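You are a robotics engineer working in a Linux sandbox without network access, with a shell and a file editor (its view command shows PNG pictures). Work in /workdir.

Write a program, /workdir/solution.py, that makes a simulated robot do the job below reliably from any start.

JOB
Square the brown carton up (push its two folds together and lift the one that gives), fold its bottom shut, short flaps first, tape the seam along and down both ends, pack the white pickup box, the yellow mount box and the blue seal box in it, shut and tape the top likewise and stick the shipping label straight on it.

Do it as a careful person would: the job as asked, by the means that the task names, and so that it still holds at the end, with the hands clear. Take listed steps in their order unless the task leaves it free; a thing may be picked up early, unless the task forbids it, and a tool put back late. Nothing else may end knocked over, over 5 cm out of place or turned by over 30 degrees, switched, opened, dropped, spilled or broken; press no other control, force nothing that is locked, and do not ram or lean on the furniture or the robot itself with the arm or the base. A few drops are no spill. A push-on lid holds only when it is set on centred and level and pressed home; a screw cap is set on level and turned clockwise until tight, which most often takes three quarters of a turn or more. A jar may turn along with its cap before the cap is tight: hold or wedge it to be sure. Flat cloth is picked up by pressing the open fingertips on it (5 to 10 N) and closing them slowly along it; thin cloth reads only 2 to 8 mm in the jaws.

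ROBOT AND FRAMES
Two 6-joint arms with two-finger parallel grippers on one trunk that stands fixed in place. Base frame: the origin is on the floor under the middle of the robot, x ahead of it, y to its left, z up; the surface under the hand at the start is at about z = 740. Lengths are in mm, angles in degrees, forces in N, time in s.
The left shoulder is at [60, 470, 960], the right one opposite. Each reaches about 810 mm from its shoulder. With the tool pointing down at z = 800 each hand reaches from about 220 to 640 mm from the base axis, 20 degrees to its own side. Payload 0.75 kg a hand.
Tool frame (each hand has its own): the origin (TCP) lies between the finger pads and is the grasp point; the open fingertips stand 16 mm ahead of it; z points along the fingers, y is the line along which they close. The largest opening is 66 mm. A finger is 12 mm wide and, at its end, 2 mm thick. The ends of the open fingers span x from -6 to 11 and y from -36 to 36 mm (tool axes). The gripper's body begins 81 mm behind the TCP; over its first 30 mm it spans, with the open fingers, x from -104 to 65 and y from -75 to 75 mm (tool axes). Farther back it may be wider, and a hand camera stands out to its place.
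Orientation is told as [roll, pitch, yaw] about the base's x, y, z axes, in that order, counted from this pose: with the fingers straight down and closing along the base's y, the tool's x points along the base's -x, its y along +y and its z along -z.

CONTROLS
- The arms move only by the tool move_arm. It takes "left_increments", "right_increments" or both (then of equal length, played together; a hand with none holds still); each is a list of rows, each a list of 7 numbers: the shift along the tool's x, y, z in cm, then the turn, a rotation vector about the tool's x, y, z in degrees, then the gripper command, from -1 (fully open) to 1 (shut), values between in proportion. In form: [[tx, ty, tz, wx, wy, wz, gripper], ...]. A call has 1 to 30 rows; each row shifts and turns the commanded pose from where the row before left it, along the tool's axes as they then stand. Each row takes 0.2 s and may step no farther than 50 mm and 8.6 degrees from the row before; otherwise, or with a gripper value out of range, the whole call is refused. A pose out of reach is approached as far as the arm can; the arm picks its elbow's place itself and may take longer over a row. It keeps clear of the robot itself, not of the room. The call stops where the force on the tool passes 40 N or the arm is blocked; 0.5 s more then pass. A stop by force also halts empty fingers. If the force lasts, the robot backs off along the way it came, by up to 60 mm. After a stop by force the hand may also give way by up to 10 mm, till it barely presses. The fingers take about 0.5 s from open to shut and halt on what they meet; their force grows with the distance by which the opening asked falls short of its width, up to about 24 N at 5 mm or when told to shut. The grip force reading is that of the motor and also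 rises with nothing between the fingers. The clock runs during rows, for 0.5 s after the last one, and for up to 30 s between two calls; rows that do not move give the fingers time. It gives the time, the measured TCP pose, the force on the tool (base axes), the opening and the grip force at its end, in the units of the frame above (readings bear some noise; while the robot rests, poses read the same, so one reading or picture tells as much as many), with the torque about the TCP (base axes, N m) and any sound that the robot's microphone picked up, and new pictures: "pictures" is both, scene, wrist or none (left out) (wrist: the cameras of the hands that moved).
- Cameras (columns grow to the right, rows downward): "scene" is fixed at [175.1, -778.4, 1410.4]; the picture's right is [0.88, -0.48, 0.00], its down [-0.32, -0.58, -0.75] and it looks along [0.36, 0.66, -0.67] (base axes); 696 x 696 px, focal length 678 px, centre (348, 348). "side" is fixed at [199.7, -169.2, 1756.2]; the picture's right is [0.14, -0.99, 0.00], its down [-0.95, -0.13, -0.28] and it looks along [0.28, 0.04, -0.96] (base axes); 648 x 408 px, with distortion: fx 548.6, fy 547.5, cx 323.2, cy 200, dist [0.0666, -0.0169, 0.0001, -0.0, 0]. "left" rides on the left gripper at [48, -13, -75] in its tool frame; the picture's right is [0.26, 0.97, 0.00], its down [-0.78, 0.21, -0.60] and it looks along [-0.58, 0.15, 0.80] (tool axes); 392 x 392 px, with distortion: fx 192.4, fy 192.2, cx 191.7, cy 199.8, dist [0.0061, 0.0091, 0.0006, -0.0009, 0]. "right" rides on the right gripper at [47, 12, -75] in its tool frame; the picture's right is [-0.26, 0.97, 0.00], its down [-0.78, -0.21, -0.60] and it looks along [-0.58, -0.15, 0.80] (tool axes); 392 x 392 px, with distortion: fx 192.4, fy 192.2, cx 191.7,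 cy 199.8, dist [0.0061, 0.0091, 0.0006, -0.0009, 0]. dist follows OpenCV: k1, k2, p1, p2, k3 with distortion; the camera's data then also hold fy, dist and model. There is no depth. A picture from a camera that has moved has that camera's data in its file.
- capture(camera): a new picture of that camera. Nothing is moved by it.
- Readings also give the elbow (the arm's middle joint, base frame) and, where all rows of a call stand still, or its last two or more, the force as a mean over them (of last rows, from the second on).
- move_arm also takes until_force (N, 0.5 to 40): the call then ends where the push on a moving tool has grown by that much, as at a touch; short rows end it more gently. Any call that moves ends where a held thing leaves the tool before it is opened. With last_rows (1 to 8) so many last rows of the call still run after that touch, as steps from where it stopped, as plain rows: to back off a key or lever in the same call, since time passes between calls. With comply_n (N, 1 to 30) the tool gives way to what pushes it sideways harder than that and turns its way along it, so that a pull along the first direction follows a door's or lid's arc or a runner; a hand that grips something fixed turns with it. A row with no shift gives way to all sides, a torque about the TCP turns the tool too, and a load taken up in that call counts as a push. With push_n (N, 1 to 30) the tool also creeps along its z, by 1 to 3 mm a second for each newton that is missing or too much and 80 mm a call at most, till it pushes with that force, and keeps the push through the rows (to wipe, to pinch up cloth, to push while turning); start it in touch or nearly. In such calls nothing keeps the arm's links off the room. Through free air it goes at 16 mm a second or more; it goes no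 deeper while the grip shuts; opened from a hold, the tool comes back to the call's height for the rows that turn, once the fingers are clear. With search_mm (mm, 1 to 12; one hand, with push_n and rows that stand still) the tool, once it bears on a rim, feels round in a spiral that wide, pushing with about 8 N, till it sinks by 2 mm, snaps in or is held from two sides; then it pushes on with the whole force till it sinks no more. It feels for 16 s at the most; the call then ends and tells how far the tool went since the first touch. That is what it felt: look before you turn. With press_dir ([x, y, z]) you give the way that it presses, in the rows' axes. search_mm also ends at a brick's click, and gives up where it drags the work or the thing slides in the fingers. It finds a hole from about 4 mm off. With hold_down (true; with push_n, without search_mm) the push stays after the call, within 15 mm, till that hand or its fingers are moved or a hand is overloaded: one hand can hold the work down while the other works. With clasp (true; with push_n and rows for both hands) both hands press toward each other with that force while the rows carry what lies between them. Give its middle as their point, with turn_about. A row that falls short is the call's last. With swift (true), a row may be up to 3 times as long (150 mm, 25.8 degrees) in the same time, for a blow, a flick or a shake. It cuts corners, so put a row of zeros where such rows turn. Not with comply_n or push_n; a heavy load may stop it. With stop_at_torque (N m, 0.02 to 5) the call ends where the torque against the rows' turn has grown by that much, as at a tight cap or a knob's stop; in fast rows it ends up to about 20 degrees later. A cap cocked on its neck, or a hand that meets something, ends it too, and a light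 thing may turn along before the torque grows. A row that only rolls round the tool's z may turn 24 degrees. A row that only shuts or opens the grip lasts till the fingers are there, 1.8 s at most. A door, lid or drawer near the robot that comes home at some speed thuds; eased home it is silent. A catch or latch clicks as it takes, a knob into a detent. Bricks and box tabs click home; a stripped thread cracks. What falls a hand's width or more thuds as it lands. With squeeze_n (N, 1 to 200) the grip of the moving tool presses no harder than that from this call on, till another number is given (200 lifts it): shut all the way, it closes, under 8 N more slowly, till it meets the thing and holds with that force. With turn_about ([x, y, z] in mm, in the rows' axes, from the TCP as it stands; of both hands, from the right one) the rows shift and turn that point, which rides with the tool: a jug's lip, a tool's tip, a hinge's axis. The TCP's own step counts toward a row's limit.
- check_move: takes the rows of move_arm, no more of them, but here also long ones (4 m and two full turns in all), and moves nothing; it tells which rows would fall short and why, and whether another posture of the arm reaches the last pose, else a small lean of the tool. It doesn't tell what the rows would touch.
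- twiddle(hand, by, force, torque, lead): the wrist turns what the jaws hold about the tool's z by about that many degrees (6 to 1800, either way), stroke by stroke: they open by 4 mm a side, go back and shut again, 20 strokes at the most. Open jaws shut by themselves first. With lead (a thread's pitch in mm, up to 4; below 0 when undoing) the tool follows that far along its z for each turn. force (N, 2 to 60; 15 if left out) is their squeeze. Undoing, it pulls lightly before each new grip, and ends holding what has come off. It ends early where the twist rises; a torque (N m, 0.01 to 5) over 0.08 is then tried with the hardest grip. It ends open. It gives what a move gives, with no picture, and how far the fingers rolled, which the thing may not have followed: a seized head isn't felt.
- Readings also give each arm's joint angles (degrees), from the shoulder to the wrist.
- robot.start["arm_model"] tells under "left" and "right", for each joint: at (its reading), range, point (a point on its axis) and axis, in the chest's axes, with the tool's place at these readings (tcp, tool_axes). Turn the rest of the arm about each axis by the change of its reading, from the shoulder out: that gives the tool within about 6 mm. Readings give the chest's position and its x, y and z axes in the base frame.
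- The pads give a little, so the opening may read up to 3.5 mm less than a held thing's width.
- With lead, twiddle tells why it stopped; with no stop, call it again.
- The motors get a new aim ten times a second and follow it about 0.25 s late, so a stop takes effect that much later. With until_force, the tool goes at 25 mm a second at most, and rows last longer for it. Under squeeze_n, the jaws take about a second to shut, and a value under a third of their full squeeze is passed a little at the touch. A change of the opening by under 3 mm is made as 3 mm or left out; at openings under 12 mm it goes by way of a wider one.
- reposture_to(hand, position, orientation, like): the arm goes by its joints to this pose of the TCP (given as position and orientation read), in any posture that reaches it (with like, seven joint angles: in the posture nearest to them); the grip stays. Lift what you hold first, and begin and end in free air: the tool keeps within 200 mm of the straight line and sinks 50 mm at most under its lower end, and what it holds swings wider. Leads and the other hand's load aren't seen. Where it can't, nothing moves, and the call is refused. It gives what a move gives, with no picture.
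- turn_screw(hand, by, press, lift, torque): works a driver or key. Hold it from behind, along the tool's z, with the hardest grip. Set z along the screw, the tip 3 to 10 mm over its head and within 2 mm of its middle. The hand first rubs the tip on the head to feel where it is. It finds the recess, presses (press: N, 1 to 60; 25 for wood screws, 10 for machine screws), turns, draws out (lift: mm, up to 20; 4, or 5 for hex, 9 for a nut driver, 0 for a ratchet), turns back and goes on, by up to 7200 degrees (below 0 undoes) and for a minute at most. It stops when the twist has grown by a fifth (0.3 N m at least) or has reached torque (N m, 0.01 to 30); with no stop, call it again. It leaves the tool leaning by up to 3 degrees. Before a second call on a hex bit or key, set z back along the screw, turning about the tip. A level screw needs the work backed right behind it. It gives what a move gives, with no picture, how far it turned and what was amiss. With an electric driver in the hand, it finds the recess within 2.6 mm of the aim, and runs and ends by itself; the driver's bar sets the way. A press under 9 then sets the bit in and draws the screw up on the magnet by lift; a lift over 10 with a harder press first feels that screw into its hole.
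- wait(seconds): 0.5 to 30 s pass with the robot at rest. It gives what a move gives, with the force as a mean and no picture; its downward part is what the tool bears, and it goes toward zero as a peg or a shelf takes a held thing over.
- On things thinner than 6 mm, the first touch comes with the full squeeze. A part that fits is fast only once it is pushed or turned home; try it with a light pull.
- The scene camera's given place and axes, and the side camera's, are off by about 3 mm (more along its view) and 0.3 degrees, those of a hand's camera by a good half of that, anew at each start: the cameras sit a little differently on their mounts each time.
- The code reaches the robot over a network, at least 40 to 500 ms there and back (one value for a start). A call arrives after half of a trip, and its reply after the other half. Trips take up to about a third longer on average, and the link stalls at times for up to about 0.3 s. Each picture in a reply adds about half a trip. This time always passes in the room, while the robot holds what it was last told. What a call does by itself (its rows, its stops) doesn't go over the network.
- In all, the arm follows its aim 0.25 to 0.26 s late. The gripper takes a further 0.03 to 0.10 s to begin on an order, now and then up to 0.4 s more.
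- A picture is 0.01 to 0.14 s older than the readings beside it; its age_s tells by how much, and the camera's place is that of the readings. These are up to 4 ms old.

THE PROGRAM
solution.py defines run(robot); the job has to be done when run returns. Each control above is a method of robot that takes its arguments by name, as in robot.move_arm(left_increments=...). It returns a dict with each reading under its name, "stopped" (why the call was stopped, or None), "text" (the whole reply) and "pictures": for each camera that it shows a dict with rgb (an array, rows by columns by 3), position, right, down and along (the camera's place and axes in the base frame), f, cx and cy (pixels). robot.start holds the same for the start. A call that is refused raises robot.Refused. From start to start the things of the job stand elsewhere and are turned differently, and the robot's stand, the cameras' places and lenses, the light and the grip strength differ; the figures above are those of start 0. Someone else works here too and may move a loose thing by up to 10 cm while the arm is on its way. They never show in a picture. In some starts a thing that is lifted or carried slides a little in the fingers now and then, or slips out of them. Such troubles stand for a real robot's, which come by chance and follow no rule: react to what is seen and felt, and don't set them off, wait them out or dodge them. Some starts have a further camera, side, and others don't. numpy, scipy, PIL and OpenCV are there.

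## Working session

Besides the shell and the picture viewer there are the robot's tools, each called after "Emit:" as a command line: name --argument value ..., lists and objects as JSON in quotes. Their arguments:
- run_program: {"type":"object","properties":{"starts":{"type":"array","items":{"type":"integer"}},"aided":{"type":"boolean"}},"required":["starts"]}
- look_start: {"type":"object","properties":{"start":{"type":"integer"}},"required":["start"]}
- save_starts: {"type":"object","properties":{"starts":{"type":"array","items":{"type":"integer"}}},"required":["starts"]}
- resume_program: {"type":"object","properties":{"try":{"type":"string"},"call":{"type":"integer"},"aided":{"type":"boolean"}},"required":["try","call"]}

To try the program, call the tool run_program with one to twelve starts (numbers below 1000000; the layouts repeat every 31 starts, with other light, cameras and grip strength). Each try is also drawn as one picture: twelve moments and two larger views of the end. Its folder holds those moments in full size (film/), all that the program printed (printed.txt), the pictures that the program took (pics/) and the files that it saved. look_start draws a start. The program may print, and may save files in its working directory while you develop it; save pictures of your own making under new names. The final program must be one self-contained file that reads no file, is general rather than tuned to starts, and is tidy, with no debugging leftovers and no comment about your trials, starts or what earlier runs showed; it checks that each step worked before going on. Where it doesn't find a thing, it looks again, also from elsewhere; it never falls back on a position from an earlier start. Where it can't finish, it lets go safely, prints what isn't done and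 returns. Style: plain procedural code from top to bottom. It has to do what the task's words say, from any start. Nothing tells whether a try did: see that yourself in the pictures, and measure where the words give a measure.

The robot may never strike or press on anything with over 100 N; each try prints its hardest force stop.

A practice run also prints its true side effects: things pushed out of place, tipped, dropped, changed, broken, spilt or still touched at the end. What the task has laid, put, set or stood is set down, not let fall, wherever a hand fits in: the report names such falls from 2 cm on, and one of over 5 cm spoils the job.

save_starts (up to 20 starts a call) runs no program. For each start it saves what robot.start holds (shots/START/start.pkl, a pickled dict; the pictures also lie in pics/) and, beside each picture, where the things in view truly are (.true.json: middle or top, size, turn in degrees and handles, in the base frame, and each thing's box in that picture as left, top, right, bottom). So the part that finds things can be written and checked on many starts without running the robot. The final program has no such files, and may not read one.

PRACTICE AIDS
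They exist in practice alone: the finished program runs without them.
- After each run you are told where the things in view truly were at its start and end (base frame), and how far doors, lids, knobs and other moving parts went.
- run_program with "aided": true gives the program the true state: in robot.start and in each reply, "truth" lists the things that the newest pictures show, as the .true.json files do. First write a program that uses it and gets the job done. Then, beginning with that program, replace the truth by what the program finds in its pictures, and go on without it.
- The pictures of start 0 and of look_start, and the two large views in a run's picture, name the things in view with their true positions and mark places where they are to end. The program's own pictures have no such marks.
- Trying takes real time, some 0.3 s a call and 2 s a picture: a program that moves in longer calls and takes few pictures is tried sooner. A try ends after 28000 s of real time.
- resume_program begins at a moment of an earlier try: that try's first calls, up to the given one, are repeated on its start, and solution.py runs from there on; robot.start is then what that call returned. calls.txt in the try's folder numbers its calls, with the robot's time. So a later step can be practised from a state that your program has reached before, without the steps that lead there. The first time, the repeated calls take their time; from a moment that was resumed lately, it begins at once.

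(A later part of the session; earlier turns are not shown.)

```bash
cd /workdir/dev; cat base.py col.py mv.py
```

```text
import numpy as np, cv2, json, pickle, os
from scipy.spatial.transform import Rotation as Rot
SIDES=('left','right')
SG={'left':-1.0,'right':1.0}
SH={'left':np.array([60.,470.,960.]),'right':np.array([60.,-470.,960.])}
DOWN=np.diag([-1.,1.,-1.])
LIM=np.array([[-175,175],[-104,70],[2,178],[-175,175],[-105,126],[-175,175]],float)
def rx(a): return Rot.from_euler('x',a,degrees=True).as_matrix()
def ry(a): return Rot.from_euler('y',a,degrees=True).as_matrix()
def rz(a): return Rot.from_euler('z',a,degrees=True).as_matrix()
def unit(v):
    v=np.asarray(v,float); return v/np.linalg.norm(v)
def pose(p,R=np.eye(3)):
    T=np.eye(4); T[:3,:3]=R; T[:3,3]=p; return T
def inv(T): return pose(-T[:3,:3].T@T[:3,3],T[:3,:3].T)
def from_rpy(o): return Rot.from_euler('xyz',o,degrees=True).as_matrix()@DOWN
def to_rpy(R): return Rot.from_matrix(R@DOWN).as_euler('xyz',degrees=True)
def rotvec(R): return Rot.from_matrix(R).as_rotvec(degrees=True)
def rotm(w): return Rot.from_rotvec(w,degrees=True).as_matrix()
def axes(z,y):
    z=unit(z); y=np.asarray(y,float); y=unit(y-z*(y@z)); return np.column_stack([np.cross(y,z),y,z])
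TOOL=np.array([[0,0,1.],[0,1,0],[-1,0,0]])
HAND=199.7
def chain(side,q):
    s=SG[side]
    R1=rz(s*q[0]); R2=R1@ry(q[1]); el=SH[side]+R2@[60,0,300.]
    R3=R2@ry(q[2]-90); wr=el+R3@[300.,0,0]
    R4=R3@rx(s*q[3]); R5=R4@ry(q[4]); R6=R5@rx(s*q[5])
    T=pose(wr+R6@[HAND,0,0],R6@TOOL)
    pts=[SH[side],SH[side],el,wr,wr,wr]
    ax=[s*R1[:,2],R1[:,1],R1[:,1],s*R3[:,0],R4[:,1],s*R5[:,0]]
    return T,np.array(pts),np.array(ax)
def fk(side,q): return chain(side,q)[0]
def jac(side,q):
    T,p,a=chain(side,q)
    return np.vstack([np.cross(a,T[:3,3]-p).T/1000,a.T])
def wrap(a): return (np.asarray(a)+180)%360-180
def ik(side,T,near=None):
    s=SG[side]
    d=T[:3,3]-HAND*T[:3,2]-SH[side]
    yaw=np.degrees(np.arctan2(d[1],d[0])); r=np.hypot(d[0],d[1]); D=np.linalg.norm(d); a=np.hypot(60,300)
    if D>=a+300-0.5: return None
    up=np.degrees(np.arctan2(d[2],r))+np.degrees(np.arccos(np.clip((a*a+D*D-300**2)/(2*a*D),-1,1)))
    q2=np.degrees(np.arctan2(300,60))-up
    ex,ez=a*np.cos(np.radians(up)),a*np.sin(np.radians(up))
    pitch=-np.degrees(np.arctan2(d[2]-ez,r-ex))
    q3=pitch+90-q2
    M=(rz(yaw)@ry(pitch)).T@T[:3,:3]@TOOL.T
    b=np.degrees(np.arccos(np.clip(M[0,0],-1,1)))
    a4=np.degrees(np.arctan2(M[1,0],-M[2,0])); a6=np.degrees(np.arctan2(M[0,1],M[0,2]))
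    c=[np.array([s*yaw,q2,q3,s*a4,b,s*a6]),np.array([s*yaw,q2,q3,s*wrap(a4+180),-b,s*wrap(a6+180)])]
    if near is None: return c[0] if abs(c[0][3])<125 else c[1]
    for q in c:
        q[3]=near[3]+wrap(q[3]-near[3]); q[5]=near[5]+wrap(q[5]-near[5])
    return min(c,key=lambda q:np.abs(q-near).sum())
def margin(q): return -99 if q is None else float(np.minimum(q-LIM[:,0],LIM[:,1]-q).min())
def q6(r,side):
    q=r[side+'_joint angles']; return np.array([q[0],q[1],q[3],q[4],q[5],q[6]],float)
def read_pose(r,side): return pose(r[side+'_position'],from_rpy(r[side+'_orientation']))
def blend(A,B,t): return pose(A[:3,3]+(B[:3,3]-A[:3,3])*t,A[:3,:3]@rotm(rotvec(A[:3,:3].T@B[:3,:3])*t))
def project(cam,P):
    d=np.atleast_2d(P)-cam['position']
    z=d@cam['along']; x=d@cam['right']/z; y=d@cam['down']/z
    if 'dist' in cam:
        k1,k2,p1,p2,k3=cam['dist']; r2=x*x+y*y; g=1+r2*(k1+r2*(k2+r2*k3))
        x,y=x*g+2*p1*x*y+p2*(r2+2*x*x),y*g+p1*(r2+2*y*y)+2*p2*x*y
    return np.column_stack([cam['cx']+cam['f']*x,cam['cy']+cam.get('fy',cam['f'])*y])
def rays(cam,px):
    px=np.atleast_2d(np.asarray(px,float))
    K=np.array([[cam['f'],0,cam['cx']],[0,cam.get('fy',cam['f']),cam['cy']],[0,0,1]])
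    n=cv2.undistortPoints(px.reshape(-1,1,2),K,np.asarray(cam.get('dist',np.zeros(5)),float)).reshape(-1,2)
    return n[:,:1]*cam['right']+n[:,1:]*cam['down']+cam['along']
def on_plane(cam,px,z):
    d=rays(cam,px); return cam['position']+d*((z-cam['position'][2])/d[:,2:3])
def load_cam(path):
    from PIL import Image
    c=json.load(open(path+'.json'))
    for k in ('position','right','down','along','dist'):
        if k in c: c[k]=np.array(c[k],float)
    c['rgb']=np.array(Image.open(path+'.png').convert('RGB')); return c
from base import *
def grid(lo,hi,gap=7):
    ax=[np.linspace(a,b,max(2,int(np.ceil((b-a)/gap))+1)) for a,b in zip(lo,hi)]
    P=np.array(np.meshgrid(*ax)).reshape(3,-1).T
    return P[(np.isclose(P,lo)|np.isclose(P,hi)).sum(1)>=2]
BODY=np.vstack([grid((-43,-75,-102),(27,75,-81)),grid((36,-24,-95),(62,24,-68)),grid((-123,-33,-137),(-60,33,-93)),grid((-45,-32,-170),(28,32,-102),24),grid((-28,-28,-225),(28,28,-170),28)])
def fingers(opening):
    t=np.linspace(0,1,12)[:,None]; P=[]
    for a,b in (((-2.5,0,16),(-33,0,-50)),((9.5,0,16),(26,0,-50)),((-2.5,2,16),(-33,27,-50)),((9.5,2,16),(26,27,-50))):
        P.append(a+t*np.subtract(b,a)); P.append([[b[0],b[1],z] for z in (-58,-66,-74)])
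    P=np.vstack(P)+[0,opening/2,0]
    return np.vstack([P,P*[1,-1,1]])
def apply(T,P): return np.asarray(P,float)@T[:3,:3].T+T[:3,3]
def solid(centre,size,R=np.eye(3)): return inv(pose(centre,R)),np.array(size,float)/2
def gap(P,solids):
    out=999.
    for F,h in solids:
        d=np.abs(apply(F,P))-h; out=min(out,(np.linalg.norm(np.maximum(d,0),axis=1)+np.minimum(d.max(1),0)).min())
    return out
PLATFORM=solid((-122,0,785),(600,1400,100)); TOP=solid((500,0,690),(2000,3000,100))
def clear(T,opening,solids): return gap(apply(T,np.vstack([BODY,fingers(opening)])),solids)
def things(truth,skip=()):
    return [solid(t['centre'],t['size'],rz(t['yaw'])) for n,t in truth.items() if 'centre' in t and 'size' in t and 'carton' not in n and n not in skip]
def ring(c,r,h,n=14): return np.array([[c[0]+r*np.cos(a),c[1]+r*np.sin(a),z] for a in np.linspace(0,2*np.pi,n,endpoint=False) for z in (-h,0,h)])
GUNPTS=np.vstack([ring((141.5,-50.5),12,27,8),ring((37,7.5),55,27,24),grid((-153,-31,-14),(-22,-9,14),14),grid((90,-45,-29),(135,-25,29),14)])
def limb(side,q):
    T,p,a=chain(side,q); return np.vstack([np.linspace(p[2],p[3],16),np.linspace(p[1],p[2],12)])
def arms_gap(Tl,Tr,ol,orr,ql,qr,gun=None):
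    from scipy.spatial import cKDTree
    A=np.vstack([BODY,fingers(ol)]+([] if gun is None else [apply(gun,GUNPTS)])); A=apply(Tl,A); B=apply(Tr,np.vstack([BODY,fingers(orr)])); a=limb('left',ql); b=limb('right',qr)
    d=lambda X,Y:cKDTree(X).query(Y)[0].min()
    return min(d(A,B),d(A,b)-30,d(B,a)-30,d(a,b)-60)
from col import *
S={}
LOG=[]
OFFS={5:([0.1,0.03,0.2,-0.35,0.07,-2.0],[-1.37,0.07,0.1,4.68,-0.15,-1.75]),10:([-1.33,-0.75,1.25,2.5,1.45,-0.4],[-0.24,-0.42,0.74,2.34,-1.99,0.89])}
try: START=int(os.getcwd().split('start')[-1].split('_')[0])
except ValueError: START=10
OFF={s:np.array(o) for s,o in zip(SIDES,OFFS.get(START%31,OFFS[10]))}
def note(r):
    for s in SIDES:
        if s+'_position' in r:
            S['Tr',s]=read_pose(r,s); q=ik(s,S['Tr',s],q6(r,s)); q=q6(r,s) if q is None or np.abs(q-q6(r,s)).max()>1.5 else q
            S['q',s]=q+OFF[s]; S['T',s]=fk(s,S['q',s]); S['F',s]=np.array(r[s+'_force']); S['M',s]=np.array(r[s+'_torque']); S['open',s]=r[s+'_opening']
    if r.get('truth'): S['truth']={t['name']:t for t in r['truth']}
    if 'clock' in r: S['clock']=r['clock']
    return r
def init(robot,grip=None):
    S['robot']=robot; note(robot.start)
    if any(('T',s) not in S for s in SIDES): note(robot.wait(seconds=0.5))
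    for s in SIDES:
        resync(s); S['grip',s]=-1.0 if S['open',s]>62 else 1.0
    if S.get('resume'):
        import glob
        L=pickle.load(open(sorted(glob.glob(f"/workdir/runs/{S['resume']}*"))[-1]+'/log.pkl','rb')); t=robot.start.get('clock',S['clock']-0.5)
        LOG.extend(l for l in L if l['r']['clock']<=t+0.4); l=LOG[-1]
        if not l['r']['stopped']:
            for s in SIDES:
                S["raw",s]=l["cmd"][s].copy(); S['qc',s]=ik(s,S['raw',s],S['q',s])+OFF[s]; S['cmd',s]=fk(s,S['qc',s])
        for s in SIDES: S['grip',s]=l.get('grip',{}).get(s,S['grip',s])
def resync(s):
    S['cmd',s]=S['T',s].copy(); S['qc',s]=S['q',s].copy(); S['raw',s]=S['Tr',s].copy()
def path(A,ways,step,turn):
    out=[]
    for B in ways:
        n=max(1,int(np.ceil(max(np.linalg.norm(B[:3,3]-A[:3,3])/step,np.linalg.norm(rotvec(A[:3,:3].T@B[:3,:3]))/turn))))
        out+=[blend(A,B,(i+1)/n) for i in range(n)]; A=B
    return out
class Halt(Exception): pass
def move(left=None,right=None,gl=None,gr=None,step=30,turn=7,hold=0,ok=False,**kw):
    goals={'left':left,'right':right}; g={'left':gl,'right':gr}; P={}
    for s in SIDES:
        if g[s] is not None: S['grip',s]=g[s]
        if goals[s] is not None or g[s] is not None:
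            w=goals[s] if goals[s] is not None else [S['cmd',s]]
            if isinstance(w,np.ndarray): w=[w]
            P[s]=path(S['cmd',s],w,step,turn)
    n=max(len(p) for p in P.values())+hold
    for s in P: P[s]=P[s]+[P[s][-1]]*(n-len(P[s]))
    for i in range(0,n,30):
        args={}
        for s in P:
            rows=[]
            for B in P[s][i:i+30]:
                q=ik(s,B,S['qc',s])
                if q is None or margin(q-OFF[s])<0: raise RuntimeError(f'{s} cannot reach {np.round(B[:3,3])} {q}')
                S['qc',s]=q; raw=fk(s,q-OFF[s]); D=inv(S['raw',s])@raw; S['raw',s]=raw; rows.append([*(D[:3,3]/10),*rotvec(D[:3,:3]),S['grip',s]]); S['cmd',s]=B
            args[s+'_increments']=[[float(x) for x in r] for r in rows]
        k=dict(kw)
        if i+30<n: k.pop('pictures',None)
        r=note(S['robot'].move_arm(**args,**k))
        LOG.append({'cmd':{s:S['raw',s].copy() for s in SIDES},'grip':{s:S['grip',s] for s in SIDES},'r':{k:v for k,v in r.items() if k!='pictures'}})
        for key in r:
            if 'out of reach' in key: r['stopped']=LOG[-1]['r']['stopped']=key[:5]+str(r[key])
        if r['stopped']:
            print('STOP',r['stopped'][:110])
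            for s in P: resync(s)
            if 'held thing' in r['stopped'] and S.get('again',0)<4 and not ok:
                S['again']=S.get('again',0)+1
                r=move(**{s:P[s][-1] for s in P},step=step,turn=turn,**kw); S['again']=0; return r
            if not ok and 'until_force' not in kw: raise Halt()
            break
    return r
def snap(cam):
    r=note(S['robot'].capture(camera=cam)); return r['pictures'][cam]
def wait(t): return note(S['robot'].wait(seconds=t))
def show(tag=''):
    print(tag,'t=%.1f'%S['clock'],*[f"{s[0]} p={np.round(S['T',s][:3,3])} e={np.round(S['cmd',s][:3,3]-S['T',s][:3,3])} F={np.round(S['F',s])} o={S['open',s]}" for s in SIDES])
def carton(tag=''):
    t=S.get('truth',{}); c=t.get('brown carton',{})
    print(tag,'carton',c.get('centre'),c.get('yaw'),c.get('tilt'),' '.join(n[13]+n.split()[3][0].upper()+'=%.1f'%v['now'] for n,v in sorted(t.items(),key=lambda x:x[0].split()[::-1]) if 'now' in v and (abs(v['now'])>0.4 and 'wall' not in n or 'left wall' in n or 'right wall' in n)),'back',t.get('brown carton back wall',{}).get('centre'))
def save_log(): pickle.dump(LOG,open('log.pkl','wb'))
def tool(side,p,tilt=0,az=None,roll=0):
    """tool leaning by tilt from straight down toward azimuth az (default: away from the shoulder), then rolled"""
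    p=np.asarray(p,float)
    if az is None: d=p-SH[side]; az=np.degrees(np.arctan2(d[1],d[0]))
    return pose(p,rz(az)@ry(-tilt)@DOWN@rz(roll))

def joint_ways(side,T,q=None):
    q0=S['qc',side]
    if q is None: q=ik(side,T)
    if q is None: raise RuntimeError(f'{side} cannot reach {np.round(T[:3,3])}')
    n=int(np.abs(q-q0).max()/5)+1
    return [fk(side,q0+(q-q0)*(i+1)/n) for i in range(n)]
def jmove(left=None,right=None,**kw):
    a={s:joint_ways(s,T) for s,T in (('left',left),('right',right)) if T is not None}
    return move(**a,step=45,turn=8,**kw)
def settle(n=2,tol=1.5,**goals):
    for k in range(n):
        a={}
        for s,T in goals.items():
            if np.linalg.norm(T[:3,3]-S['T',s][:3,3])>tol:
                a[s]=fk(s,S['qc',s]+ik(s,T,S['q',s])-S['q',s])
        if a: move(**a)
def goto(left=None,right=None,**kw):
    move(left=left,right=right,**kw)
    settle(**{s:(T if isinstance(T,np.ndarray) else T[-1]) for s,T in (('left',left),('right',right)) if T is not None})
def shifted(T,d): return pose(T[:3,3]+d,T[:3,:3])
def print(*a):
    with open('log.txt','a') as f: f.write(' '.join(str(x) for x in a)+'\n')
def tip(side,p,tilt=0,az=None,roll=0,at=(0,0,16)):
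    T=tool(side,p,tilt,az,roll); return shifted(T,-T[:3,:3]@np.array(at,float))

def guard(f):
    def run(robot):
        init(robot)
        try: f(robot)
        except Halt: show('halt'); snap('scene')
        except Exception:
            import traceback,sys; tb=traceback.extract_tb(sys.exc_info()[2]); print('ERROR',[(f.name,f.lineno) for f in tb[1:]],repr(sys.exc_info()[1]))
        save_log()
    return run
def lookat(side,eye,target,roll_dir):
    """tool pose whose camera is at eye and looks at target; the fingers' side of the picture leans toward roll_dir"""
    m=1 if side=='left' else -1; eye=np.array(eye,float)
    al=unit([-.58,.15*m,.8]); dn=unit(np.array([-1.,0,0])-al*(-al[0])); Rc=np.column_stack([np.cross(dn,al),dn,al])
    a=unit(np.array(target,float)-eye); d=np.array(roll_dir,float); d=unit(d-a*(d@a)); R=np.column_stack([np.cross(d,a),d,a])@Rc.T
    return pose(eye-R@[48,-13*m,-75],R)
def calib_pics(c,n=8,seed=1):
    rng=np.random.default_rng(seed); home=np.array([10,-10,90,0,90,10.])
    move(right=joint_ways('right',None,home),step=45,turn=8)
    for side in SIDES:
        C=[]
        while len(C)<n:
            p=np.array([rng.uniform(c[0]-130,c[0]+20),c[1]-SG[side]*rng.uniform(-60,200),rng.uniform(900,1060)])
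            tilt=rng.uniform(0,60); d=p-SH[side]; az=np.degrees(np.arctan2(d[1],d[0]))+rng.uniform(-50,50)
            T=tool(side,p,tilt,az,rng.uniform(-170,170)); q=ik(side,T)
            if margin(q)<10 or q[2]<25 or q[4]<20 or p[0]<280: continue
            camp=T[:3,3]+T[:3,:3]@[48,0,-75]; al=T[:3,:3]@[-.42,.12*-SG[side],.9]
            if unit(c-camp)@al<np.cos(np.radians(25)) or np.linalg.norm(c-camp)<230: continue
            C.append(q)
        for q in sorted(C,key=lambda q:q[5]):
            r=move(**{side:joint_ways(side,None,q)},step=45,turn=8,pictures='wrist'); LOG[-1]['pic']=r['pictures'][side]; LOG[-1]['side']=side
        move(**{side:joint_ways(side,None,home)},step=45,turn=8)
def place(p,z,y,at=(3.5,0,16)):
    R=axes(z,y); return pose(np.array(p,float)-R@np.array(at,float),R)
def tipat(side,at=(3.5,0,16)): return (S['T',side]@[*at,1])[:3]

KJ=np.array([70,230,350,55,200,10.])
def loaded(side,T,F,at=(3.5,0,16)):
    """command that holds the tool at T while it pushes with F at the point at"""
    q=ik(side,T,S['qc',side]); F=np.array(F,float); M=np.cross(T[:3,:3]@np.array(at,float)/1000,F)
    return fk(side,q+np.degrees(jac(side,q).T@np.r_[F,M]/KJ))
BIAS=np.array([-2.,3.4,0])
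def flat_frame():
    snap('scene'); t=S['truth']
    a=np.array(t['brown carton left wall']['pivot']); b=np.array(t['brown carton back wall']['pivot']); u=unit((b-a)*[1,1,0])
    p=a-150*u*np.cos(np.radians(t['brown carton left wall']['now']))+BIAS; p[2]=740; yaw=np.degrees(np.arctan2(u[1],u[0]))
    return pose(p,rz(yaw)),yaw

def park(side,name,to):
    t=S['truth'][name]; p=np.array(t['centre'])+BIAS; a=t['yaw']
    d=p-SH[side]; az=np.degrees(np.arctan2(d[1],d[0])); a=az+(a-az+90)%180-90
    B=lambda p,z:pose([p[0],p[1],z],rz(a)@DOWN); g='g'+side[0]
    jmove(**{side:B(p,850),g:-1}); goto(**{side:B(p,805)}); move(**{side:B(p,756)},step=10); move(**{g:1},hold=3,squeeze_n=12)
    move(**{side:[B(p,860),B(to,860)]}); move(**{side:B(to,756)},step=15); move(**{g:-1},hold=2,squeeze_n=200); move(**{side:B(to,870)})
np.set_printoptions(suppress=True,precision=1)

def hand_pts(side,T=None):
    return apply(S['T',side] if T is None else T,np.vstack([BODY,fingers(S['open',side])]))
def view(side,eye,target,solids=(),pic=True,joint=True):
    """put that hand's camera at eye, looking at target, with the roll that has most room"""
    best=None; eye=np.array(eye,float); target=np.array(target,float)
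    for a in range(-180,180,15):
        T=lookat(side,eye,target,rotm(unit(target-eye)*a)@[0,0,-1.]); q=ik(side,T)
        if margin(q)<5: continue
        c=clear(T,66,[PLATFORM,TOP,*solids]); sc=min(c,25)-np.abs(q-S['qc',side]).sum()/20
        if c>8 and (best is None or sc>best[0]): best=(sc,T)
    if best is None: print('no view',eye); return
    r=travel(side,best[1],solids)
    if pic: return snap(side)

def room(side,qa,qb,solids):
    """least clearance on the straight joint path"""
    other='left' if side=='right' else 'right'; n=int(np.abs(qb-qa).max()/6)+2; c=999
    for t in np.linspace(0,1,n)[1:]:
        q=qa+(qb-qa)*t; T=fk(side,q); P=np.vstack([BODY,fingers(S['open',side])])
        if side=='left' and S.get('gun') is not None: P=np.vstack([P,apply(S['gun'],GUNPTS)])
        Q={side:q,other:S['q',other]}; c=min(c,gap(apply(T,P),[PLATFORM,TOP,*solids]),gap(limb(side,q)[:16],solids)-30,arms_gap(fk('left',Q['left']),fk('right',Q['right']),S['open','left'],S['open','right'],Q['left'],Q['right'],S.get('gun')))
    return c
def travel(side,T,solids,need=18,**kw):
    q0=S['qc',side]; q1=ik(side,T); A=S['cmd',side]; best=None
    need=min(need,room(side,q1,q1,solids)-2)
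    def ups(T,q):
        back=unit((SH[side]-T[:3,3])*[1,1,0]); out=[]
        for d in ([0,0,60],[0,0,130],back*90+[0,0,90],back*200+[0,0,130]):
            r=ik(side,shifted(T,d),q)
            if margin(r)>2: out.append([r])
        return [[]]+out
    for w in sorted(([q0,*a,*b,q1] for a in ups(A,q0) for b in ups(T,q1)),key=lambda w:sum(np.abs(b-a).max() for a,b in zip(w,w[1:]))):
        c=min(room(side,a,b,solids) for a,b in zip(w,w[1:]))
        if best is None or c>best[0]: best=(c,w)
        if c>=need: break
    if best[0]<min(need,8): print('travel: tight',round(best[0]))
    ways=[]
    for a,b in zip(best[1],best[1][1:]):
        n=int(np.abs(b-a).max()/5)+1; ways+=[fk(side,a+(b-a)*(i+1)/n) for i in range(n)]
    return move(**{side:ways},step=45,turn=8,**kw)
def box_of(G,h=0): return solid(G[:3,3]+[0,0,-88+h/2],(228,158,184+h),G[:3,:3])
```

```bash
cd /workdir/dev; cat kt.py gun.py tp.py vis.py cal3.py
```

```text
from gun import *
Z=np.array([0,0,1.])
def carton_truth(cam='scene'):
    """frame at the tube's centre: x=u, y=v (to the top flaps), z=w (front to back wall)"""
    snap(cam); t=S['truth']; th=np.radians(next((t['brown carton %s wall'%n]['now'] for n in ('left','right') if 'brown carton %s wall'%n in t),S.get('theta',85))); S['theta']=np.degrees(th)
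    e=np.array([np.cos(th),0,np.sin(th)]); n=np.array([-e[2],0,e[0]]); X=np.array([1.,0,0]); Y=np.array([0,1.,0])
    mid={'front':-75*e-1.75*Z,'back':75*e+1.75*Z,'left':-110*X+1.75*n,'right':110*X-1.75*n}; A=[];B=[]
    for k,m in mid.items():
        w=t.get('brown carton' if k=='front' else f'brown carton {k} wall')
        if w: A.append(m); B.append(w['centre'])
        for end,s in (('bottom',-1),('top',1)):
            w=t.get(f'brown carton {k} {end} flap')
            if w: A.append(m+s*Y*(47 if k in('left','right') else 50.5)); B.append(w['pivot'])
    A=np.array(A);B=np.array(B,float)+BIAS; R,res=Rot.align_vectors(B-B.mean(0),A-A.mean(0)); R=R.as_matrix()
    K=pose(B.mean(0)-R@A.mean(0),R); print('K',K[:3,3],'u',R[:,0].round(2).tolist(),'v',R[:,1].round(2).tolist(),'res %.1f'%(res/len(A)**.5),'theta %.1f'%S['theta']); return K
def level(K):
    """frame at the carton's centre with x along it (to the robot's right) and z up"""
    u=K[:3,0]*(1 if K[1,0]<0 else -1); return pose(K[:3,3],rz(np.degrees(np.arctan2(u[1],u[0]))))
def clasp_pose(side,F,phi,out,cone=35,up=0):
    """open fingertips on an end wall; F: x along the carton; phi: where the hand stands round that axis (0 = above)"""
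    s=SG[side]; r=rx(phi)@Z; z=-s*np.cos(np.radians(cone))*np.array([1.,0,0])-np.sin(np.radians(cone))*r
    y=np.cross(r,[1.,0,0])*-s
    return F@place([s*(113.5+out),0,up],z,y,at=(-2.5,0,16))
def tip_over(K,sign,h1,to=None,yaw=None,N=10,look=False):
    F=level(K); a=-45*sign
    def P(F,phi,out,N=0): return {s:loaded(s,clasp_pose(s,F,phi,out),-SG[s]*N*F[:3,0],at=(-2.5,0,16)) for s in SIDES}
    jmove(**{s:shifted(T,[0,0,90]) for s,T in P(F,a,45).items()},gl=-1,gr=-1); goto(**P(F,a,22)); show('near')
    move(**P(F,a,0),step=8); move(**P(F,a,0,N),step=5); show('clasp'); carton_truth()
    G=pose(F[:3,3] if to is None else [*to,0],F[:3,:3] if yaw is None else rz(yaw)); G[2,3]=740+h1
    top=740+175
    ways=[P(pose([*F[:2,3],z],F[:3,:3]),a,0,N) for z in np.linspace(F[2,3],top,4)[1:]]
    for t in np.linspace(0,1,16)[1:]:
        M=blend(F,G,t); M[2,3]=top; ways.append(P(M,a+90*sign*t,0,N))
    for i in range(0,18,3 if look else 18):
        move(**{s:[w[s] for w in ways[i:i+(3 if look else 18)]] for s in SIDES},step=15,turn=8); show('turned'); carton_truth()
    move(**P(G,-a,0,N),step=8); show('down'); carton_truth()
    move(**P(G,-a,25),step=6); move(**{s:shifted(T,[0,0,100]) for s,T in P(G,-a,50).items()}); return carton_truth()
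PAD=(3.5,0,10)
def flap_pinch(side,K,tilt,back=0,end=-1,deep=18,theta=None,w=-15):
    """pads on the middle of a short flap; tilt: 90 = tool along the tube"""
    th=np.radians(theta or S['theta']); e=np.array([np.cos(th),0,np.sin(th)]); n=np.array([e[2],0,-e[0]]); t=np.radians(tilt)
    z=-end*np.array([0,1.,0])*np.sin(t)-e*np.cos(t); p=np.array([SG[side]*111.75,end*(122-deep),0])-z*back+e*w
    return K@place(p,z,-n*-end,at=PAD)
HALF={'front':50.5,'back':50.5,'left':47.,'right':47.}
def walls(theta):
    c,s=np.cos(np.radians(theta)),np.sin(np.radians(theta)); d=150*np.array([c,0,s]); a=-(d+[220,0,0])/2; b=a+[220,0,0]
    return {'front':(pose(a),220),'right':(pose(b,ry(-theta)),150),'back':(pose(b+d,ry(180)),220),'left':(pose(a+d,ry(180-theta)),150)}
def carton_solids(K,theta=90,flaps={},skip=()):
    out=[]
    for n,(F,L) in walls(theta).items():
        if n not in skip: out.append((inv(K@F@pose([L/2,0,-1.75])),np.array([L/2,HALF[n],1.75])))
        for end,s in (('B',-1),('T',1)):
            if n+end not in skip: out.append((inv(K@F@pose([0,s*HALF[n],0],rx(s*flaps.get(n+end,0)))@pose([L/2,s*37.5,-1.75])),np.array([L/2-3,37.5,1.75])))
    return out
def face(K):
    """frame on the upper opening at the long flaps' hinges: x along the seam to the robot's right, z up"""
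    F=level(K); F[2,3]+=50.5; return F
def short_tip(side,F,a,r=55,tilt=None,off=0):
    s=SG[side]; t=np.radians(40-15*min(a,90)/90 if tilt is None else tilt); a=np.radians(a)
    p=np.array([s*110,0,-3.5])+r*np.array([-s*np.sin(a),0,np.cos(a)])+(4.5+off)*np.array([s*np.cos(a),0,np.sin(a)])
    return F@place(p,[-s*np.sin(t),0,-np.cos(t)],[-1,0,0])
def long_point(sy,x,a,r=58,off=0):
    a=np.radians(a); return np.array([x,sy*75,0])+r*np.array([0,-sy*np.sin(a),np.cos(a)])+(4.5+off)*np.array([0,sy*np.cos(a),np.sin(a)])
def upper(side,T,opening,skip=14):
    P=np.vstack([BODY,fingers(opening)]); return apply(T,P[P[:,2]<16-skip])
def arm_pts(side,q):
    T,p,a=chain(side,q); return np.linspace(p[2],p[3],10)
def orient(side,tips,solids,opening=0,pref=None,at=(3.5,0,16),tilts=range(0,75,10),skip=14,others=None,cap=12):
    """one orientation for all tip places; solids: one list per place"""
    best=[]
    for tilt in tilts:
        for az in (range(0,360,20) if tilt else [0]):
            for roll in range(0,360,30):
                R=rz(az)@ry(-tilt)@DOWN@rz(roll); Ts=[pose(p-R@at,R) for p in tips]; qs=[]
                for T in Ts:
                    q=ik(side,T,qs[-1] if qs else None); qs.append(q)
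                    if margin(q)<8 or abs(q[4])<12: break
                else:
                    c=min(gap(upper(side,T,opening,skip),[*s,PLATFORM]) for T,s in zip(Ts,solids))
                    best.append((min(c,cap)+min(min(map(margin,qs)),30)/10+(pref(R) if pref else 0),c,tilt,az,roll,R))
    best.sort(key=lambda b:-b[0]); print(side,'orient',np.round(best[0][:5],1)); return best[0][5]
def hands_gap(A,B,oa=0,ob=0):
    from scipy.spatial import cKDTree
    return cKDTree(apply(A,np.vstack([BODY,fingers(oa)]))).query(apply(B,np.vstack([BODY,fingers(ob)])))[0].min()
def straddle(a,rho,yi,o,r=50,tilt=45,off=0,yaw=0,s=1,sy=1):
    """in the face frame: inner fingertip on the short flap at end s, outer finger outside the long flap on side sy"""
    t=np.radians(tilt); a=np.radians(a); R=rz(yaw*s*sy)@axes([-s*np.sin(t),0,-np.cos(t)],[0,-s,0])@rz(-rho*s*sy)
    p=np.array([s*110,sy*yi,-3.5])+r*np.array([-s*np.sin(a),0,np.cos(a)])+(4.5+off)*np.array([s*np.cos(a),0,np.sin(a)])
    return pose(p-R@[7,s*sy*(o/2+1),16],R)
def seam(K):
    """frame on the upper opening: x along the seam away from the robot's right, y to its left"""
    F=face(K); return F if F[0,0]+F[1,0]>0 else F@pose([0,0,0],rz(180))
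def fork(G,x,y,z,rel=55,tilt=45): return G@tip('right',(x,y,z),tilt,rel,0,at=(9.5,0,16))
def look(t): show(t); K=carton_truth(); carton(); return K
def seq(W,**k): return move(**{s:[w[s] for w in W] for s in W[0]},**k)
DRY='dry' in os.getcwd()
def clasp(C,c,out=0,N=0,up=0,flip=False,skew=0):
    """open fingertips on both end walls; C: wall centre, x to the left hand; c: the tools lean by c toward C's -z"""
    W={}
    for s in SIDES:
        e=-SG[s]; t=np.radians(c); z=np.array([-e*np.cos(t),0,-np.sin(t)]); at=(3.5-6*np.clip(c/15,-1,1)*(-1 if flip else 1),0,16)
        p=np.array([e*(113.5+out),e*34*np.sign(skew),0])
        T=C@pose(p,rz(skew))@pose(-p)@place([e*(113.5+out),0,up],z,[0,-e*(-1 if flip else 1),0],at=at)
        W[s]=loaded(s,T,-e*N*C[:3,0],at=at) if N else T
    return W
def eased(side,T,room=8):
    """T, leant toward the shoulder about the fingertips as far as the reach needs it"""
    p=apply(T,[0,0,16]); d=unit((p-SH[side])*[1,1,0])
    for a in range(0,60,4):
        E=pose(p,rotm(np.cross(d,[0,0,1.])*a))@pose(-p)@T
        if np.linalg.norm(apply(E,[0,0,-HAND])-SH[side])<605-room: return E
    return T
from mv import *
ROLLER=np.array([141.5,-50.5,0.])
def gun_in_tool(say=True):
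    snap('scene'); t=S['truth']['red tape gun']; I=inv(S['T','left'])
    c=apply(I,np.array(t['centre'])+BIAS); h=apply(I,np.array(t['handles'][0])+BIAS); d=c-h
    a=np.degrees(np.arctan2(d[2],d[0])); b=np.degrees(np.arctan2(-d[1],np.hypot(d[0],d[2])))-np.degrees(np.arctan2(18,93))
    S['pv']=a
    if say: print('gun pitch %.1f inplane %.1f'%(a,b),'handle',h)
    R=ry(-a)@np.diag([1.,-1,-1])@rz(b)
    S['gun']=pose(h-R@[-93,-18,0],R); return S['gun']
def gun_pose(p,az,lean):
    """gun frame with roller centre at p, travelling toward az, handle leading by lean"""
    R=rz(az)@np.column_stack([[0,0,-1.],[-1.,0,0],[0,1.,0]])@rz(lean)
    return pose(np.array(p,float)-R@ROLLER,R)
def held(p,az,lean): return gun_pose(p,az,lean)@inv(S['gun'])
def roller(): return apply(S['T','left']@S['gun'],ROLLER)
class Run:
    """rolls the gun over the carton with the roller's lag fed back"""
    def __init__(s,G,dry): s.G=G; s.az=np.degrees(np.arctan2(G[1,0],G[0,0])); s.lag=np.array([0,0,14.]); s.dry=dry
    def H(s,p,lean,F=(0,0,0)): return loaded('left',held(apply(s.G,np.array(p,float)+s.lag),s.az,lean),s.G[:3,:3]@np.array(F,float),at=apply(S['gun'],ROLLER))
    def at(s): return apply(inv(s.G),roller())
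    def go(s,ways,free=(1,1,1),tag='',gain=.8,**k):
        r=move(left=[s.H(*w) for w in ways],**{'step':8,'turn':4,**k})
        if s.dry: return
        if tag: gun_in_tool(False)
        e=np.array(ways[-1][0],float)-s.at(); s.lag+=gain*e*np.array(free)
        Gn=inv(s.G)@S['T','left']@S['gun']; lean=np.degrees(np.arctan2(-Gn[0,0],-Gn[2,0])); cant=np.degrees(np.arcsin(Gn[2,2])); yaw=np.degrees(np.arctan2(-Gn[0,2],Gn[1,2]))
        print(tag,'roller',s.at(),'lean %.0f cant %.0f yaw %.0f'%(lean,cant,yaw),'lag',s.lag,'F',s.G[:3,:3].T@S['F','left'],'t=%.1f'%S['clock'],'pv %.1f'%S['pv'],'q5 %.0f'%S['q','left'][4],r.get('heard',''))
from kt import *
GRIP=pose([0,0,0],ry(-40)@np.diag([1.,-1,-1]))@pose([48,20,5])
def true_roller(G):
    keep=S['gun']; gun_in_tool(False); p=apply(inv(G),roller()); S['gun']=keep; return p
def tape(G):
    az=np.degrees(np.arctan2(G[1,0],G[0,0])); lag=np.array([0,0,16.]); heard=[]
    def H(p,lean,F): return loaded('left',held(apply(G,np.array(p,float)+lag),az,lean),G[:3,:3]@np.array(F,float),at=apply(S['gun'],ROLLER))
    def roll(p,lean,F=(0,0,0),free=(1,1,1),until=None,tag='',step=10,tries=4):
        for k in range(tries):
            r=move(left=H(p,lean,F),step=step,turn=4); at=np.array(p,float) if DRY else apply(inv(G),roller()); heard.append(r.get('heard',''))
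            lag[:]+=.8*np.clip(p-at,-15,15)*free
            if not DRY: print(tag,at,'true',true_roller(G),'pv %.1f'%S['pv'],'lag',lag,'t=%.1f'%S['clock'],heard[-1])
            if DRY or until is None or until(at): return at
        print('NOT REACHED',tag); raise Halt()
    S['gun']=pose([0,0,0],ry(7))@GRIP
    travel('left',H((-50,185,-30),0,(0,0,0)),[box_of(G)])
    roll((-50,175,-45),0,until=lambda p:abs(p[2]+45)<5,tag='aside')
    roll((-50,107,-45),0,until=lambda p:p[1]<109,tag='reset',step=6); snap('left')
    roll((-110,125,-45),0,tag='back'); roll((-160,115,-40),0,tag='round'); snap('left')
    roll((-160,0,-30),0,tag='over',step=15)
    roll((-140,0,-52),0,until=lambda p:abs(p[1])<3 and abs(p[2]+52)<5,tag='beside',step=15,tries=5)
    x0=roll((-125.5,0,-52),0,(5,0,0),(0,1,1),tag='touch')[0]
    roll((x0,0,-30),0,(5,0,0),(0,1,1),tag='wall')
    roll((x0,0,-8),0,(5,0,0),(0,1,1),until=lambda p:p[2]>-14,tag='wall')
    roll((x0,0,16),0,(1.5,0,0),(0,1,1),until=lambda p:p[2]>12 or p[0]>x0+12,tag='edge',step=6)
    roll((x0+24,0,18),0,(0,0,0),(1,1,0),until=lambda p:p[0]>x0+18,tag='onto',step=6); lag[2]=8
    z0=roll((x0+30,0,15.5),0,(1,0,-12),(1,1,0),until=lambda p:p[0]>x0+22,tag='press')[2]
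    move(right=shifted(S['cmd','right'],[0,0,50])); move(right=shifted(S['cmd','right'],G[:3,:3]@[-90,-110,30]))
    for x,lean in ((90,20),(150,40),(205,55)): roll((x0+x,0,z0),lean,(2,0,-12),(.5,.5,0),tag='top')
    move(right=fork(G,-50,-10,50,20,40)); goto(right=fork(G,-50,-10,20,20,40)); move(right=loaded('right',fork(G,-50,-10,3.5,20,40),[0,0,-18]),step=8)
    x1=x0+251
    roll((x1-18,0,z0),65,(2,0,-8),(1,1,0),until=lambda p:p[0]>x1-26,tag='top')
    roll((x1+3,0,z0-8),65,(1,0,0),(1,1,1),until=lambda p:p[0]>x1-3 and p[2]<z0-4,tag='edge',step=6); lag[0]=0
    roll((x1,0,z0-25),65,(-2,0,0),(0,1,1),until=lambda p:p[2]<z0-18,tag='down',step=6)
    roll((x1,0,z0-45),65,(-5,0,0),(0,1,1),tag='wall')
    roll((x1,0,z0-67),65,(-5,0,0),(0,1,1),until=lambda p:p[2]<z0-62,tag='wall'); snap('scene')
    roll((x1,0,z0-67),35,(-5,0,0),(0,1,1),tag='cut'); snap('scene')
    roll((x1+35,0,z0-67),35,tag='off'); roll((x1+60,0,z0+30),35,tag='up',step=20)
    move(right=shifted(S['cmd','right'],[0,0,70]))
from base import *
from scipy.optimize import least_squares
from scipy.ndimage import map_coordinates, gaussian_filter
TABLE=740.0
CARD=3.5; LONG=220.; SHORT=150.; HALF={'front':50.5,'back':50.5,'left':47.,'right':47.}; FLAP=75.
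CUBE=np.array([[i,j,k] for i in (0,1) for j in (0,1) for k in (0,1)],float)
EDGES=[(a,b) for a in range(8) for b in range(a) if np.abs(CUBE[a]-CUBE[b]).sum()==1]
def apply(T,P): return np.asarray(P,float)@T[:3,:3].T+T[:3,3]
def block(lo,hi,T=np.eye(4)):
    lo=np.array(lo,float); return apply(T,lo+CUBE*(np.array(hi,float)-lo))
def wall_frames(angle):
    """carton frame: origin on the hinge of the left fold, x along the front wall, y to the top flaps, z into the carton"""
    c,s=np.cos(np.radians(angle)),np.sin(np.radians(angle))
    a=np.array([0,0,0.]); b=np.array([LONG,0,0]); d=SHORT*np.array([c,0,s])
    return {'front':(pose(a),LONG),'right':(pose(b,ry(-angle)),SHORT),'back':(pose(b+d,ry(180)),LONG),'left':(pose(d,ry(180-angle)),SHORT)}
def carton_blocks(angle,flaps=None):
    out={}
    for name,(F,n) in wall_frames(angle).items():
        h=HALF[name]; out[name]=block([0,-h,-CARD],[n,h,0],F)
        for end,s in (('bottom',-1),('top',1)):
            a=(flaps or {}).get((name,end),0)
            out[name,end]=block([3,0,-CARD],[n-3,s*FLAP,0],F@pose([0,s*h,0],rx(s*a)))
    return out
def finger_mask(cam,opening,T):
    m=np.zeros(cam['rgb'].shape[:2],np.uint8); o=opening/2; c=dict(cam); c.pop('dist',None)
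    for s in (-1,1):
        P=[[x,s*(o+y),z] for z,xs,ys in ((17,(-7,11),(-1,4)),(-20,(-21,20),(-1,20)),(-50,(-34,31),(-1,28)),(-62,(-30,30),(-1,28))) for x in xs for y in ys]
        P=apply(T,P); P=P[(P-cam['position'])@cam['along']>6]
        cv2.fillConvexPoly(m,cv2.convexHull(np.clip(project(c,P),-3000,3000).astype(np.int32)),1)
    return cv2.dilate(m,np.ones((9,9),np.uint8))>0
def brownness(rgb):
    f=gaussian_filter(rgb.astype(np.float32),(0.6,0.6,0)); return (f[...,0]-f[...,2])/(f.sum(2)+150)/0.12
def outline(cam,blocks,gap=5.0):
    """points on the edges of the blocks that lie on their common silhouette, with the outward normals in the picture"""
    h,w=cam['rgb'].shape[:2]; m=np.zeros((h*2,w*2),np.uint8); P=[];D=[];K=[]
    for k,B in enumerate(blocks):
        if ((B-cam['position'])@cam['along']).min()<15: continue
        pts=[]
        for a,b in EDGES:
            n=np.linalg.norm(B[a]-B[b]); t=(np.arange(int(n/gap))+0.5)/max(1,int(n/gap)); p=B[a]+t[:,None]*(B[b]-B[a])
            if n>2*gap: P.append(p); D.append(np.tile((B[b]-B[a])/n,(len(p),1))); K+=[k]*len(p)
        c=dict(cam); c.pop('dist',None)
        cv2.fillConvexPoly(m,cv2.convexHull(np.round(np.clip((project(c,B)*2-0.5)*8,-1e5,1e5)).astype(np.int32)),1,shift=3)
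    if not P: return np.zeros((0,3)),np.zeros((0,2)),np.zeros(0,int)
    P=np.vstack(P);D=np.vstack(D);K=np.array(K)
    px=project(c,P); d=project(c,P+D)-px; d/=np.linalg.norm(d,axis=1)[:,None]+1e-9; n=np.c_[d[:,1],-d[:,0]]
    at=lambda q:map_coordinates(m,[q[:,1]*2-0.5,q[:,0]*2-0.5],order=0,mode='constant',cval=1)
    a,b=at(px+0.8*n)|at(px+4*n),at(px-0.8*n)|at(px-4*n); keep=a!=b
    return P[keep],(n*np.where(a>b,-1,1)[:,None])[keep],K[keep]
def find_edges(cam,score,P,n,reach,blind=None,least=0.2):
    px=project(cam,P); s=np.arange(-reach-1.5,reach+1.51,0.5); Q=px[:,None]+s[None,:,None]*n[:,None]
    v=map_coordinates(score,[Q[...,1]-0.5,Q[...,0]-0.5],order=1,mode='nearest'); g=gaussian_filter(-np.gradient(v,axis=1)*2,(0,1))
    peak=np.zeros(g.shape,bool); peak[:,2:-2]=(g[:,2:-2]>=g[:,1:-3])&(g[:,2:-2]>g[:,3:-1])
    k=np.clip((g*peak*(1-0.3*np.abs(s)/reach)).argmax(1),1,len(s)-2); i=np.arange(len(k))
    a,b,c=g[i,k-1],g[i,k],g[i,k+1]; e=px+(s[k]+0.25*(a-c)/np.minimum(a-2*b+c,-1e-6))[:,None]*n; h,w=score.shape
    ok=peak[i,k]&(b>least)&(e>3).all(1)&(e<[w-3,h-3]).all(1)
    if blind is not None: j=np.clip(e,0,[w-1,h-1]).astype(int); ok&=~blind[j[:,1],j[:,0]]
    return e,ok
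def carried(cam,D):
    c=dict(cam); c['position']=apply(D,cam['position'])
    for k in ('right','down','along'): c[k]=D[:3,:3]@cam[k]
    return c
from vis import *
np.set_printoptions(precision=2,suppress=True,linewidth=170)
def grav(side,q):
    T,p,a=chain(side,q)
    ms=[(0.8,(p[1]+p[2])/2,1),(0.35,p[2]*0.6+p[3]*0.4,2),(0.4,p[2]*0.2+p[3]*0.8,3),(0.2,p[3]+T[:3,2]*40,4),(0.7,T[:3,3]+T[:3,:3]@[-15,0,-90],5)]
    return np.array([sum(np.cross((c-p[i])/1000,[0,0,-9.81*m])@a[i] for m,c,k in ms if k>=i) for i in range(6)])
def views(run):
    V=[]
    for l in pickle.load(open(f'/workdir/runs/{run}/log.pkl','rb')):
        if 'pic' not in l: continue
        s=l['side']; T=read_pose(l['r'],s); q=ik(s,T,q6(l['r'],s))
        V.append(dict(side=s,cam=l['pic'],T=T,q=q,g=grav(s,q),e=ik(s,l['cmd'][s],q)-q,score=brownness(l['pic']['rgb']),blind=finger_mask(l['pic'],l['r'][s+'_opening'],T)))
    return V
def true_cam(v,x,mode):
    k=0 if v['side']=='left' else 1
    dq=x[k*6:k*6+6].copy()
    if 'c' in mode: dq+=x[27:33]*(v['g']-[0,7.5,4,0,0.3,0])
    if 'p' in mode: dq+=x[33:39]*np.tanh(v['g']/0.03)*[0,0,0,1,1,1]
    if 'f' in mode: dq+=x[39:45]*np.tanh(v['e']/0.1)
    T=fk(v['side'],v['q']+dq)
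    if 'm' in mode: m=x[15+k*6:21+k*6]; T=T@pose([48,0,-75])@pose(m[:3],rotm(m[3:]))@pose([-48,0,75])
    return carried(v['cam'],T@inv(v['T']))
def solve(V,c0,mode,x=None,reaches=(22,12,6,3,2.5),fix=False):
    blocks=list(carton_blocks(2).values())
    if x is None: x=np.zeros(45)
    C=lambda x:pose([c0[0]+x[12],c0[1]+x[13],TABLE+CARD],rz(c0[2]+x[14]))
    sd=np.r_[[4]*12,[0.3,0.3,0.1] if fix else [20,20,5],[1.5,1.5,1.5,.15,.15,.15]*2,[1]*18]
    for reach in reaches:
        obs=[]
        for v in V:
            cam=carried(true_cam(v,x,mode),inv(C(x))); P,n,_=outline(cam,blocks); e,ok=find_edges(cam,v['score'],P,n,reach,v['blind'])
            obs.append((v,P[ok],n[ok],e[ok]))
        f=lambda x:np.concatenate([((project(true_cam(v,x,mode),apply(C(x),P))-e)*n).sum(1) for v,P,n,e in obs]+[x/sd*2])
        sol=least_squares(f,x,loss='soft_l1',f_scale=0.6,max_nfev=12); x=sol.x
    return x,np.median(np.abs(sol.fun)),np.percentile(np.abs(sol.fun),90),obs,C(x)
if __name__=='__main__':
  for run in ['004_start5','004_start36']:
    V=views(run); x=None
    for mode in ['','m','mcpf']:
        x,r,r9,obs,C=solve(V,(460,35,-90),mode,x,(22,12,6,3,2.5) if x is None else (3,2.5))
        print(run,mode,'res %.2f %.2f'%(r,r9),x[:6],x[6:12],'carton',x[12:15])
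        if mode=='mcpf': print('  mount',x[15:27],'\n  c',x[27:33],'p',x[33:39],'f',x[39:45])
```

```bash
cd /workdir/runs; for n in 030 031 033 034 039; do echo "=== $n"; cat ${n}_start10/solution.py; done
```

```text
=== 030
import sys; sys.path.insert(0,'/workdir/dev')
from mv import *
@guard
def run(robot):
    park('left','blue seal box',(290,330))
    jmove(left=tool('left',(330,150,950)),right=tool('right',(330,-420,950)))
    for cfg in [((50,90,(3.5,-2,16),3),(46,0,(9.5,0,16),8.5)),((50,90,(3.5,-2,16),3),(50,90,(3.5,-2,16),3))]:
        C,yaw=flat_frame(); W=lambda u,v,z:(C@[u,v,z,1])[:3]; U=C[:3,0]
        (tl,rl,al,dl),(tr,rr,ar,dr)=cfg; print('CFG',cfg)
        L=lambda u,z:tip('left',W(u-dl,0,z),tl,yaw,rl,at=al)
        R=lambda u,z:tip('right',W(u+dr,0,z),tr,yaw+180,rr,at=ar)
        loc=lambda s,a:np.round((inv(C)@[*tipat(s,a),1])[:3],1)
        jmove(left=L(-15,90),right=R(385,90),gl=1,gr=1)
        goto(left=L(-8,12),right=R(380,12))
        move(left=L(-6,-3),right=R(378,-3),step=4); print('down',loc('left',al),loc('right',ar))
        for F,z in ((4,0),(12,0),(21,0),(21,10),(21,18),(21,26),(21,36)):
            r=move(left=loaded('left',L(0,-2),U*F),right=loaded('right',R(370,z),-U*F),step=6,pictures='scene',ok=True)
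            print(F,z,loc('left',al),loc('right',ar),S['F','left'].round(),S['F','right'].round()); carton()
            if r['stopped'] or S['truth'].get('brown carton left wall',{}).get('now',0)>6: break
        if S['truth'].get('brown carton left wall',{}).get('now',0)>6: break
        move(left=L(-10,5),right=R(380,5),step=10); move(left=L(-15,90),right=R(385,90))
        break
=== 031
import sys; sys.path.insert(0,'/workdir/dev')
from mv import *
S['resume']='030'
@guard
def run(robot):
        yaw=-86.6; C=pose([382.2,2.85,740],rz(yaw)); W=lambda u,v,z:(C@[u,v,z,1])[:3]; U=C[:3,0]
        (tl,rl,al,dl),(tr,rr,ar,dr)=((50,90,(3.5,-2,16),3),(46,0,(9.5,0,16),8.5))
        L=lambda u,z:tip('left',W(u-dl,0,z),tl,yaw,rl,at=al)
        R=lambda u,z:tip('right',W(u+dr,0,z),tr,yaw+180,rr,at=ar)
        loc=lambda s,a:np.round((inv(C)@[*tipat(s,a),1])[:3],1)
        for a,F in ((14,16),(22,11),(32,7),(45,4),(60,3),(75,2),(88,2),(97,2)):
            r=move(left=loaded('left',L(0,-3),U*F),right=loaded('right',R(220+150*np.cos(np.radians(a)),150*np.sin(np.radians(a))-4),-U*F),step=6,pictures='scene',ok=True)
            print(a,loc('left',al),loc('right',ar),S['F','left'].round(),S['F','right'].round()); carton()
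        move(right=shifted(S['cmd','right'],U*45),step=5,pictures='scene',ok=True); carton('released')
        wait(5); snap('scene'); carton('5 s')
        wait(20); snap('scene'); carton('25 s')
=== 033
import sys; sys.path.insert(0,'/workdir/dev')
from mv import *
S['resume']='032'
@guard
def run(robot):
        yaw=-86.6; C=pose([382.2,2.85,740],rz(yaw)); W=lambda u,v,z:(C@[u,v,z,1])[:3]; U=C[:3,0]; Z=np.array([0,0,1.])
        L=lambda u,z:tip('left',W(u-3,0,z),50,yaw,90,at=(3.5,-2,16))
        cu=lambda a:(226+150*np.cos(np.radians(a)),7+150*np.sin(np.radians(a)))
        def R(a,tilt=18,du=-58,dz=0,F=(0,0,0)):
            u,z=cu(a); T=tip('right',W(u+du,0,z+dz),tilt,yaw+180,90); T=shifted(T,-np.sign(T[:3,1]@-U)*T[:3,1]*34)
            return loaded('right',T,F)
        jmove(right=R(38,dz=60,du=-45),gr=-1); move(right=R(38,dz=8,du=-45),step=8,pictures='scene'); carton('fork')
        move(right=[R(a,dz=6,F=-U*3) for a in range(40,91,10)],step=8,pictures='scene'); carton('90')
        move(right=R(92,F=-U*3-Z*10),step=8,pictures='scene'); carton('pressed'); show()
        move(left=[L(-30,15),L(-120,200)],step=20,pictures='scene'); carton('left away'); jmove(left=tool('left',(300,330,1000)))
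        for a,t in ((110,18),(130,14),(150,8),(165,3),(178,0)):
            move(right=R(a,t,du=-58+(a-90)*0.2,F=-U*2-Z*8),step=8,pictures='scene'); carton(a)
        wait(1)
        move(right=[R(a,t,du=-40,dz=dz) for a,t,dz in ((165,0,3),(150,0,5),(130,0,8),(110,0,12),(90,0,25))],step=8,pictures='scene'); carton('released')
        move(right=shifted(S['cmd','right'],[0,-50,60])); wait(5); snap('scene'); carton('5 s')
=== 034
import sys; sys.path.insert(0,'/workdir/dev')
from mv import *
S['resume']='033'
@guard
def run(robot):
        yaw=-86.6; C=pose([382.2,2.85,740],rz(yaw)); W=lambda u,v,z:(C@[u,v,z,1])[:3]; U=C[:3,0]; Z=np.array([0,0,1.])
        cu=lambda a:(226+150*np.cos(np.radians(a)),7+150*np.sin(np.radians(a)))
        def R(a,tilt=18,du=-58,dz=0,F=(0,0,0)):
            u,z=cu(a); T=tip('right',W(u+du,0,z+dz),tilt,yaw+180,90); T=shifted(T,-np.sign(T[:3,1]@-U)*T[:3,1]*34)
            return loaded('right',T,F)
        move(right=[R(a,t,du=-50,dz=dz) for a,t,dz in ((130,14,0),(110,18,4),(90,18,8),(70,18,15),(55,18,25))],step=8,pictures='scene',ok=True); carton('released')
        move(right=shifted(S['cmd','right'],[0,-50,90])); wait(5); snap('scene'); carton('5 s')
        wait(25); snap('scene'); carton('30 s')
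=== 039
import sys; sys.path.insert(0,'/workdir/dev')
from kt import *
S['resume']='034'
@guard
def run(robot):
    K=carton_truth(); tl=45
    P=lambda K,back=0,tl=tl:{s:flap_pinch(s,K,tl,back,w=-5,deep=15) for s in SIDES}
    jmove(**{s:shifted(T,[0,0,90]) for s,T in P(K,75).items()},gl=-0.1,gr=-0.1); move(**P(K,75)); goto(**P(K,35)); show('near'); carton_truth(); carton()
    goto(**P(K),step=12); show('in'); move(gl=1,gr=1,hold=3,squeeze_n=10); show('pinch'); K1=carton_truth(); carton()
    G=pose([375,0,740+125.5],rz(-90)@rx(-90)); E=G@pose([0,125.5,-78.5])
    back=lambda a:E@pose([0,0,0],rx(a))@inv(E)@G
    def at(t):
        M=blend(K,back(25),t); R=M[:3,:3]; p=M[:3,3]; p[2]=740-(R@[0,125.5,-78.5])[2]+min(15,60*t); return pose(p,R)
    W=[P(at(t)) for t in np.linspace(0,1,13)[1:]]
    move(**{s:[w[s] for w in W] for s in SIDES},step=20,turn=8); show('up'); carton_truth(); carton()
    move(**P(back(25)),step=8); show('edge'); carton_truth(); carton()
    move(gl=1,gr=1,hold=2,squeeze_n=3); show('loose'); carton_truth(); carton()
    for a in (16,8,0):
        move(**P(shifted(back(a),[0,0,-4]),0,tl+25-a),step=8); show(a); carton_truth(); carton()
    move(gl=0,gr=0,hold=2,squeeze_n=200); move(**{s:shifted(T,[-10,0,40]) for s,T in P(G,0,tl+40).items()}); carton_truth(); carton()
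```

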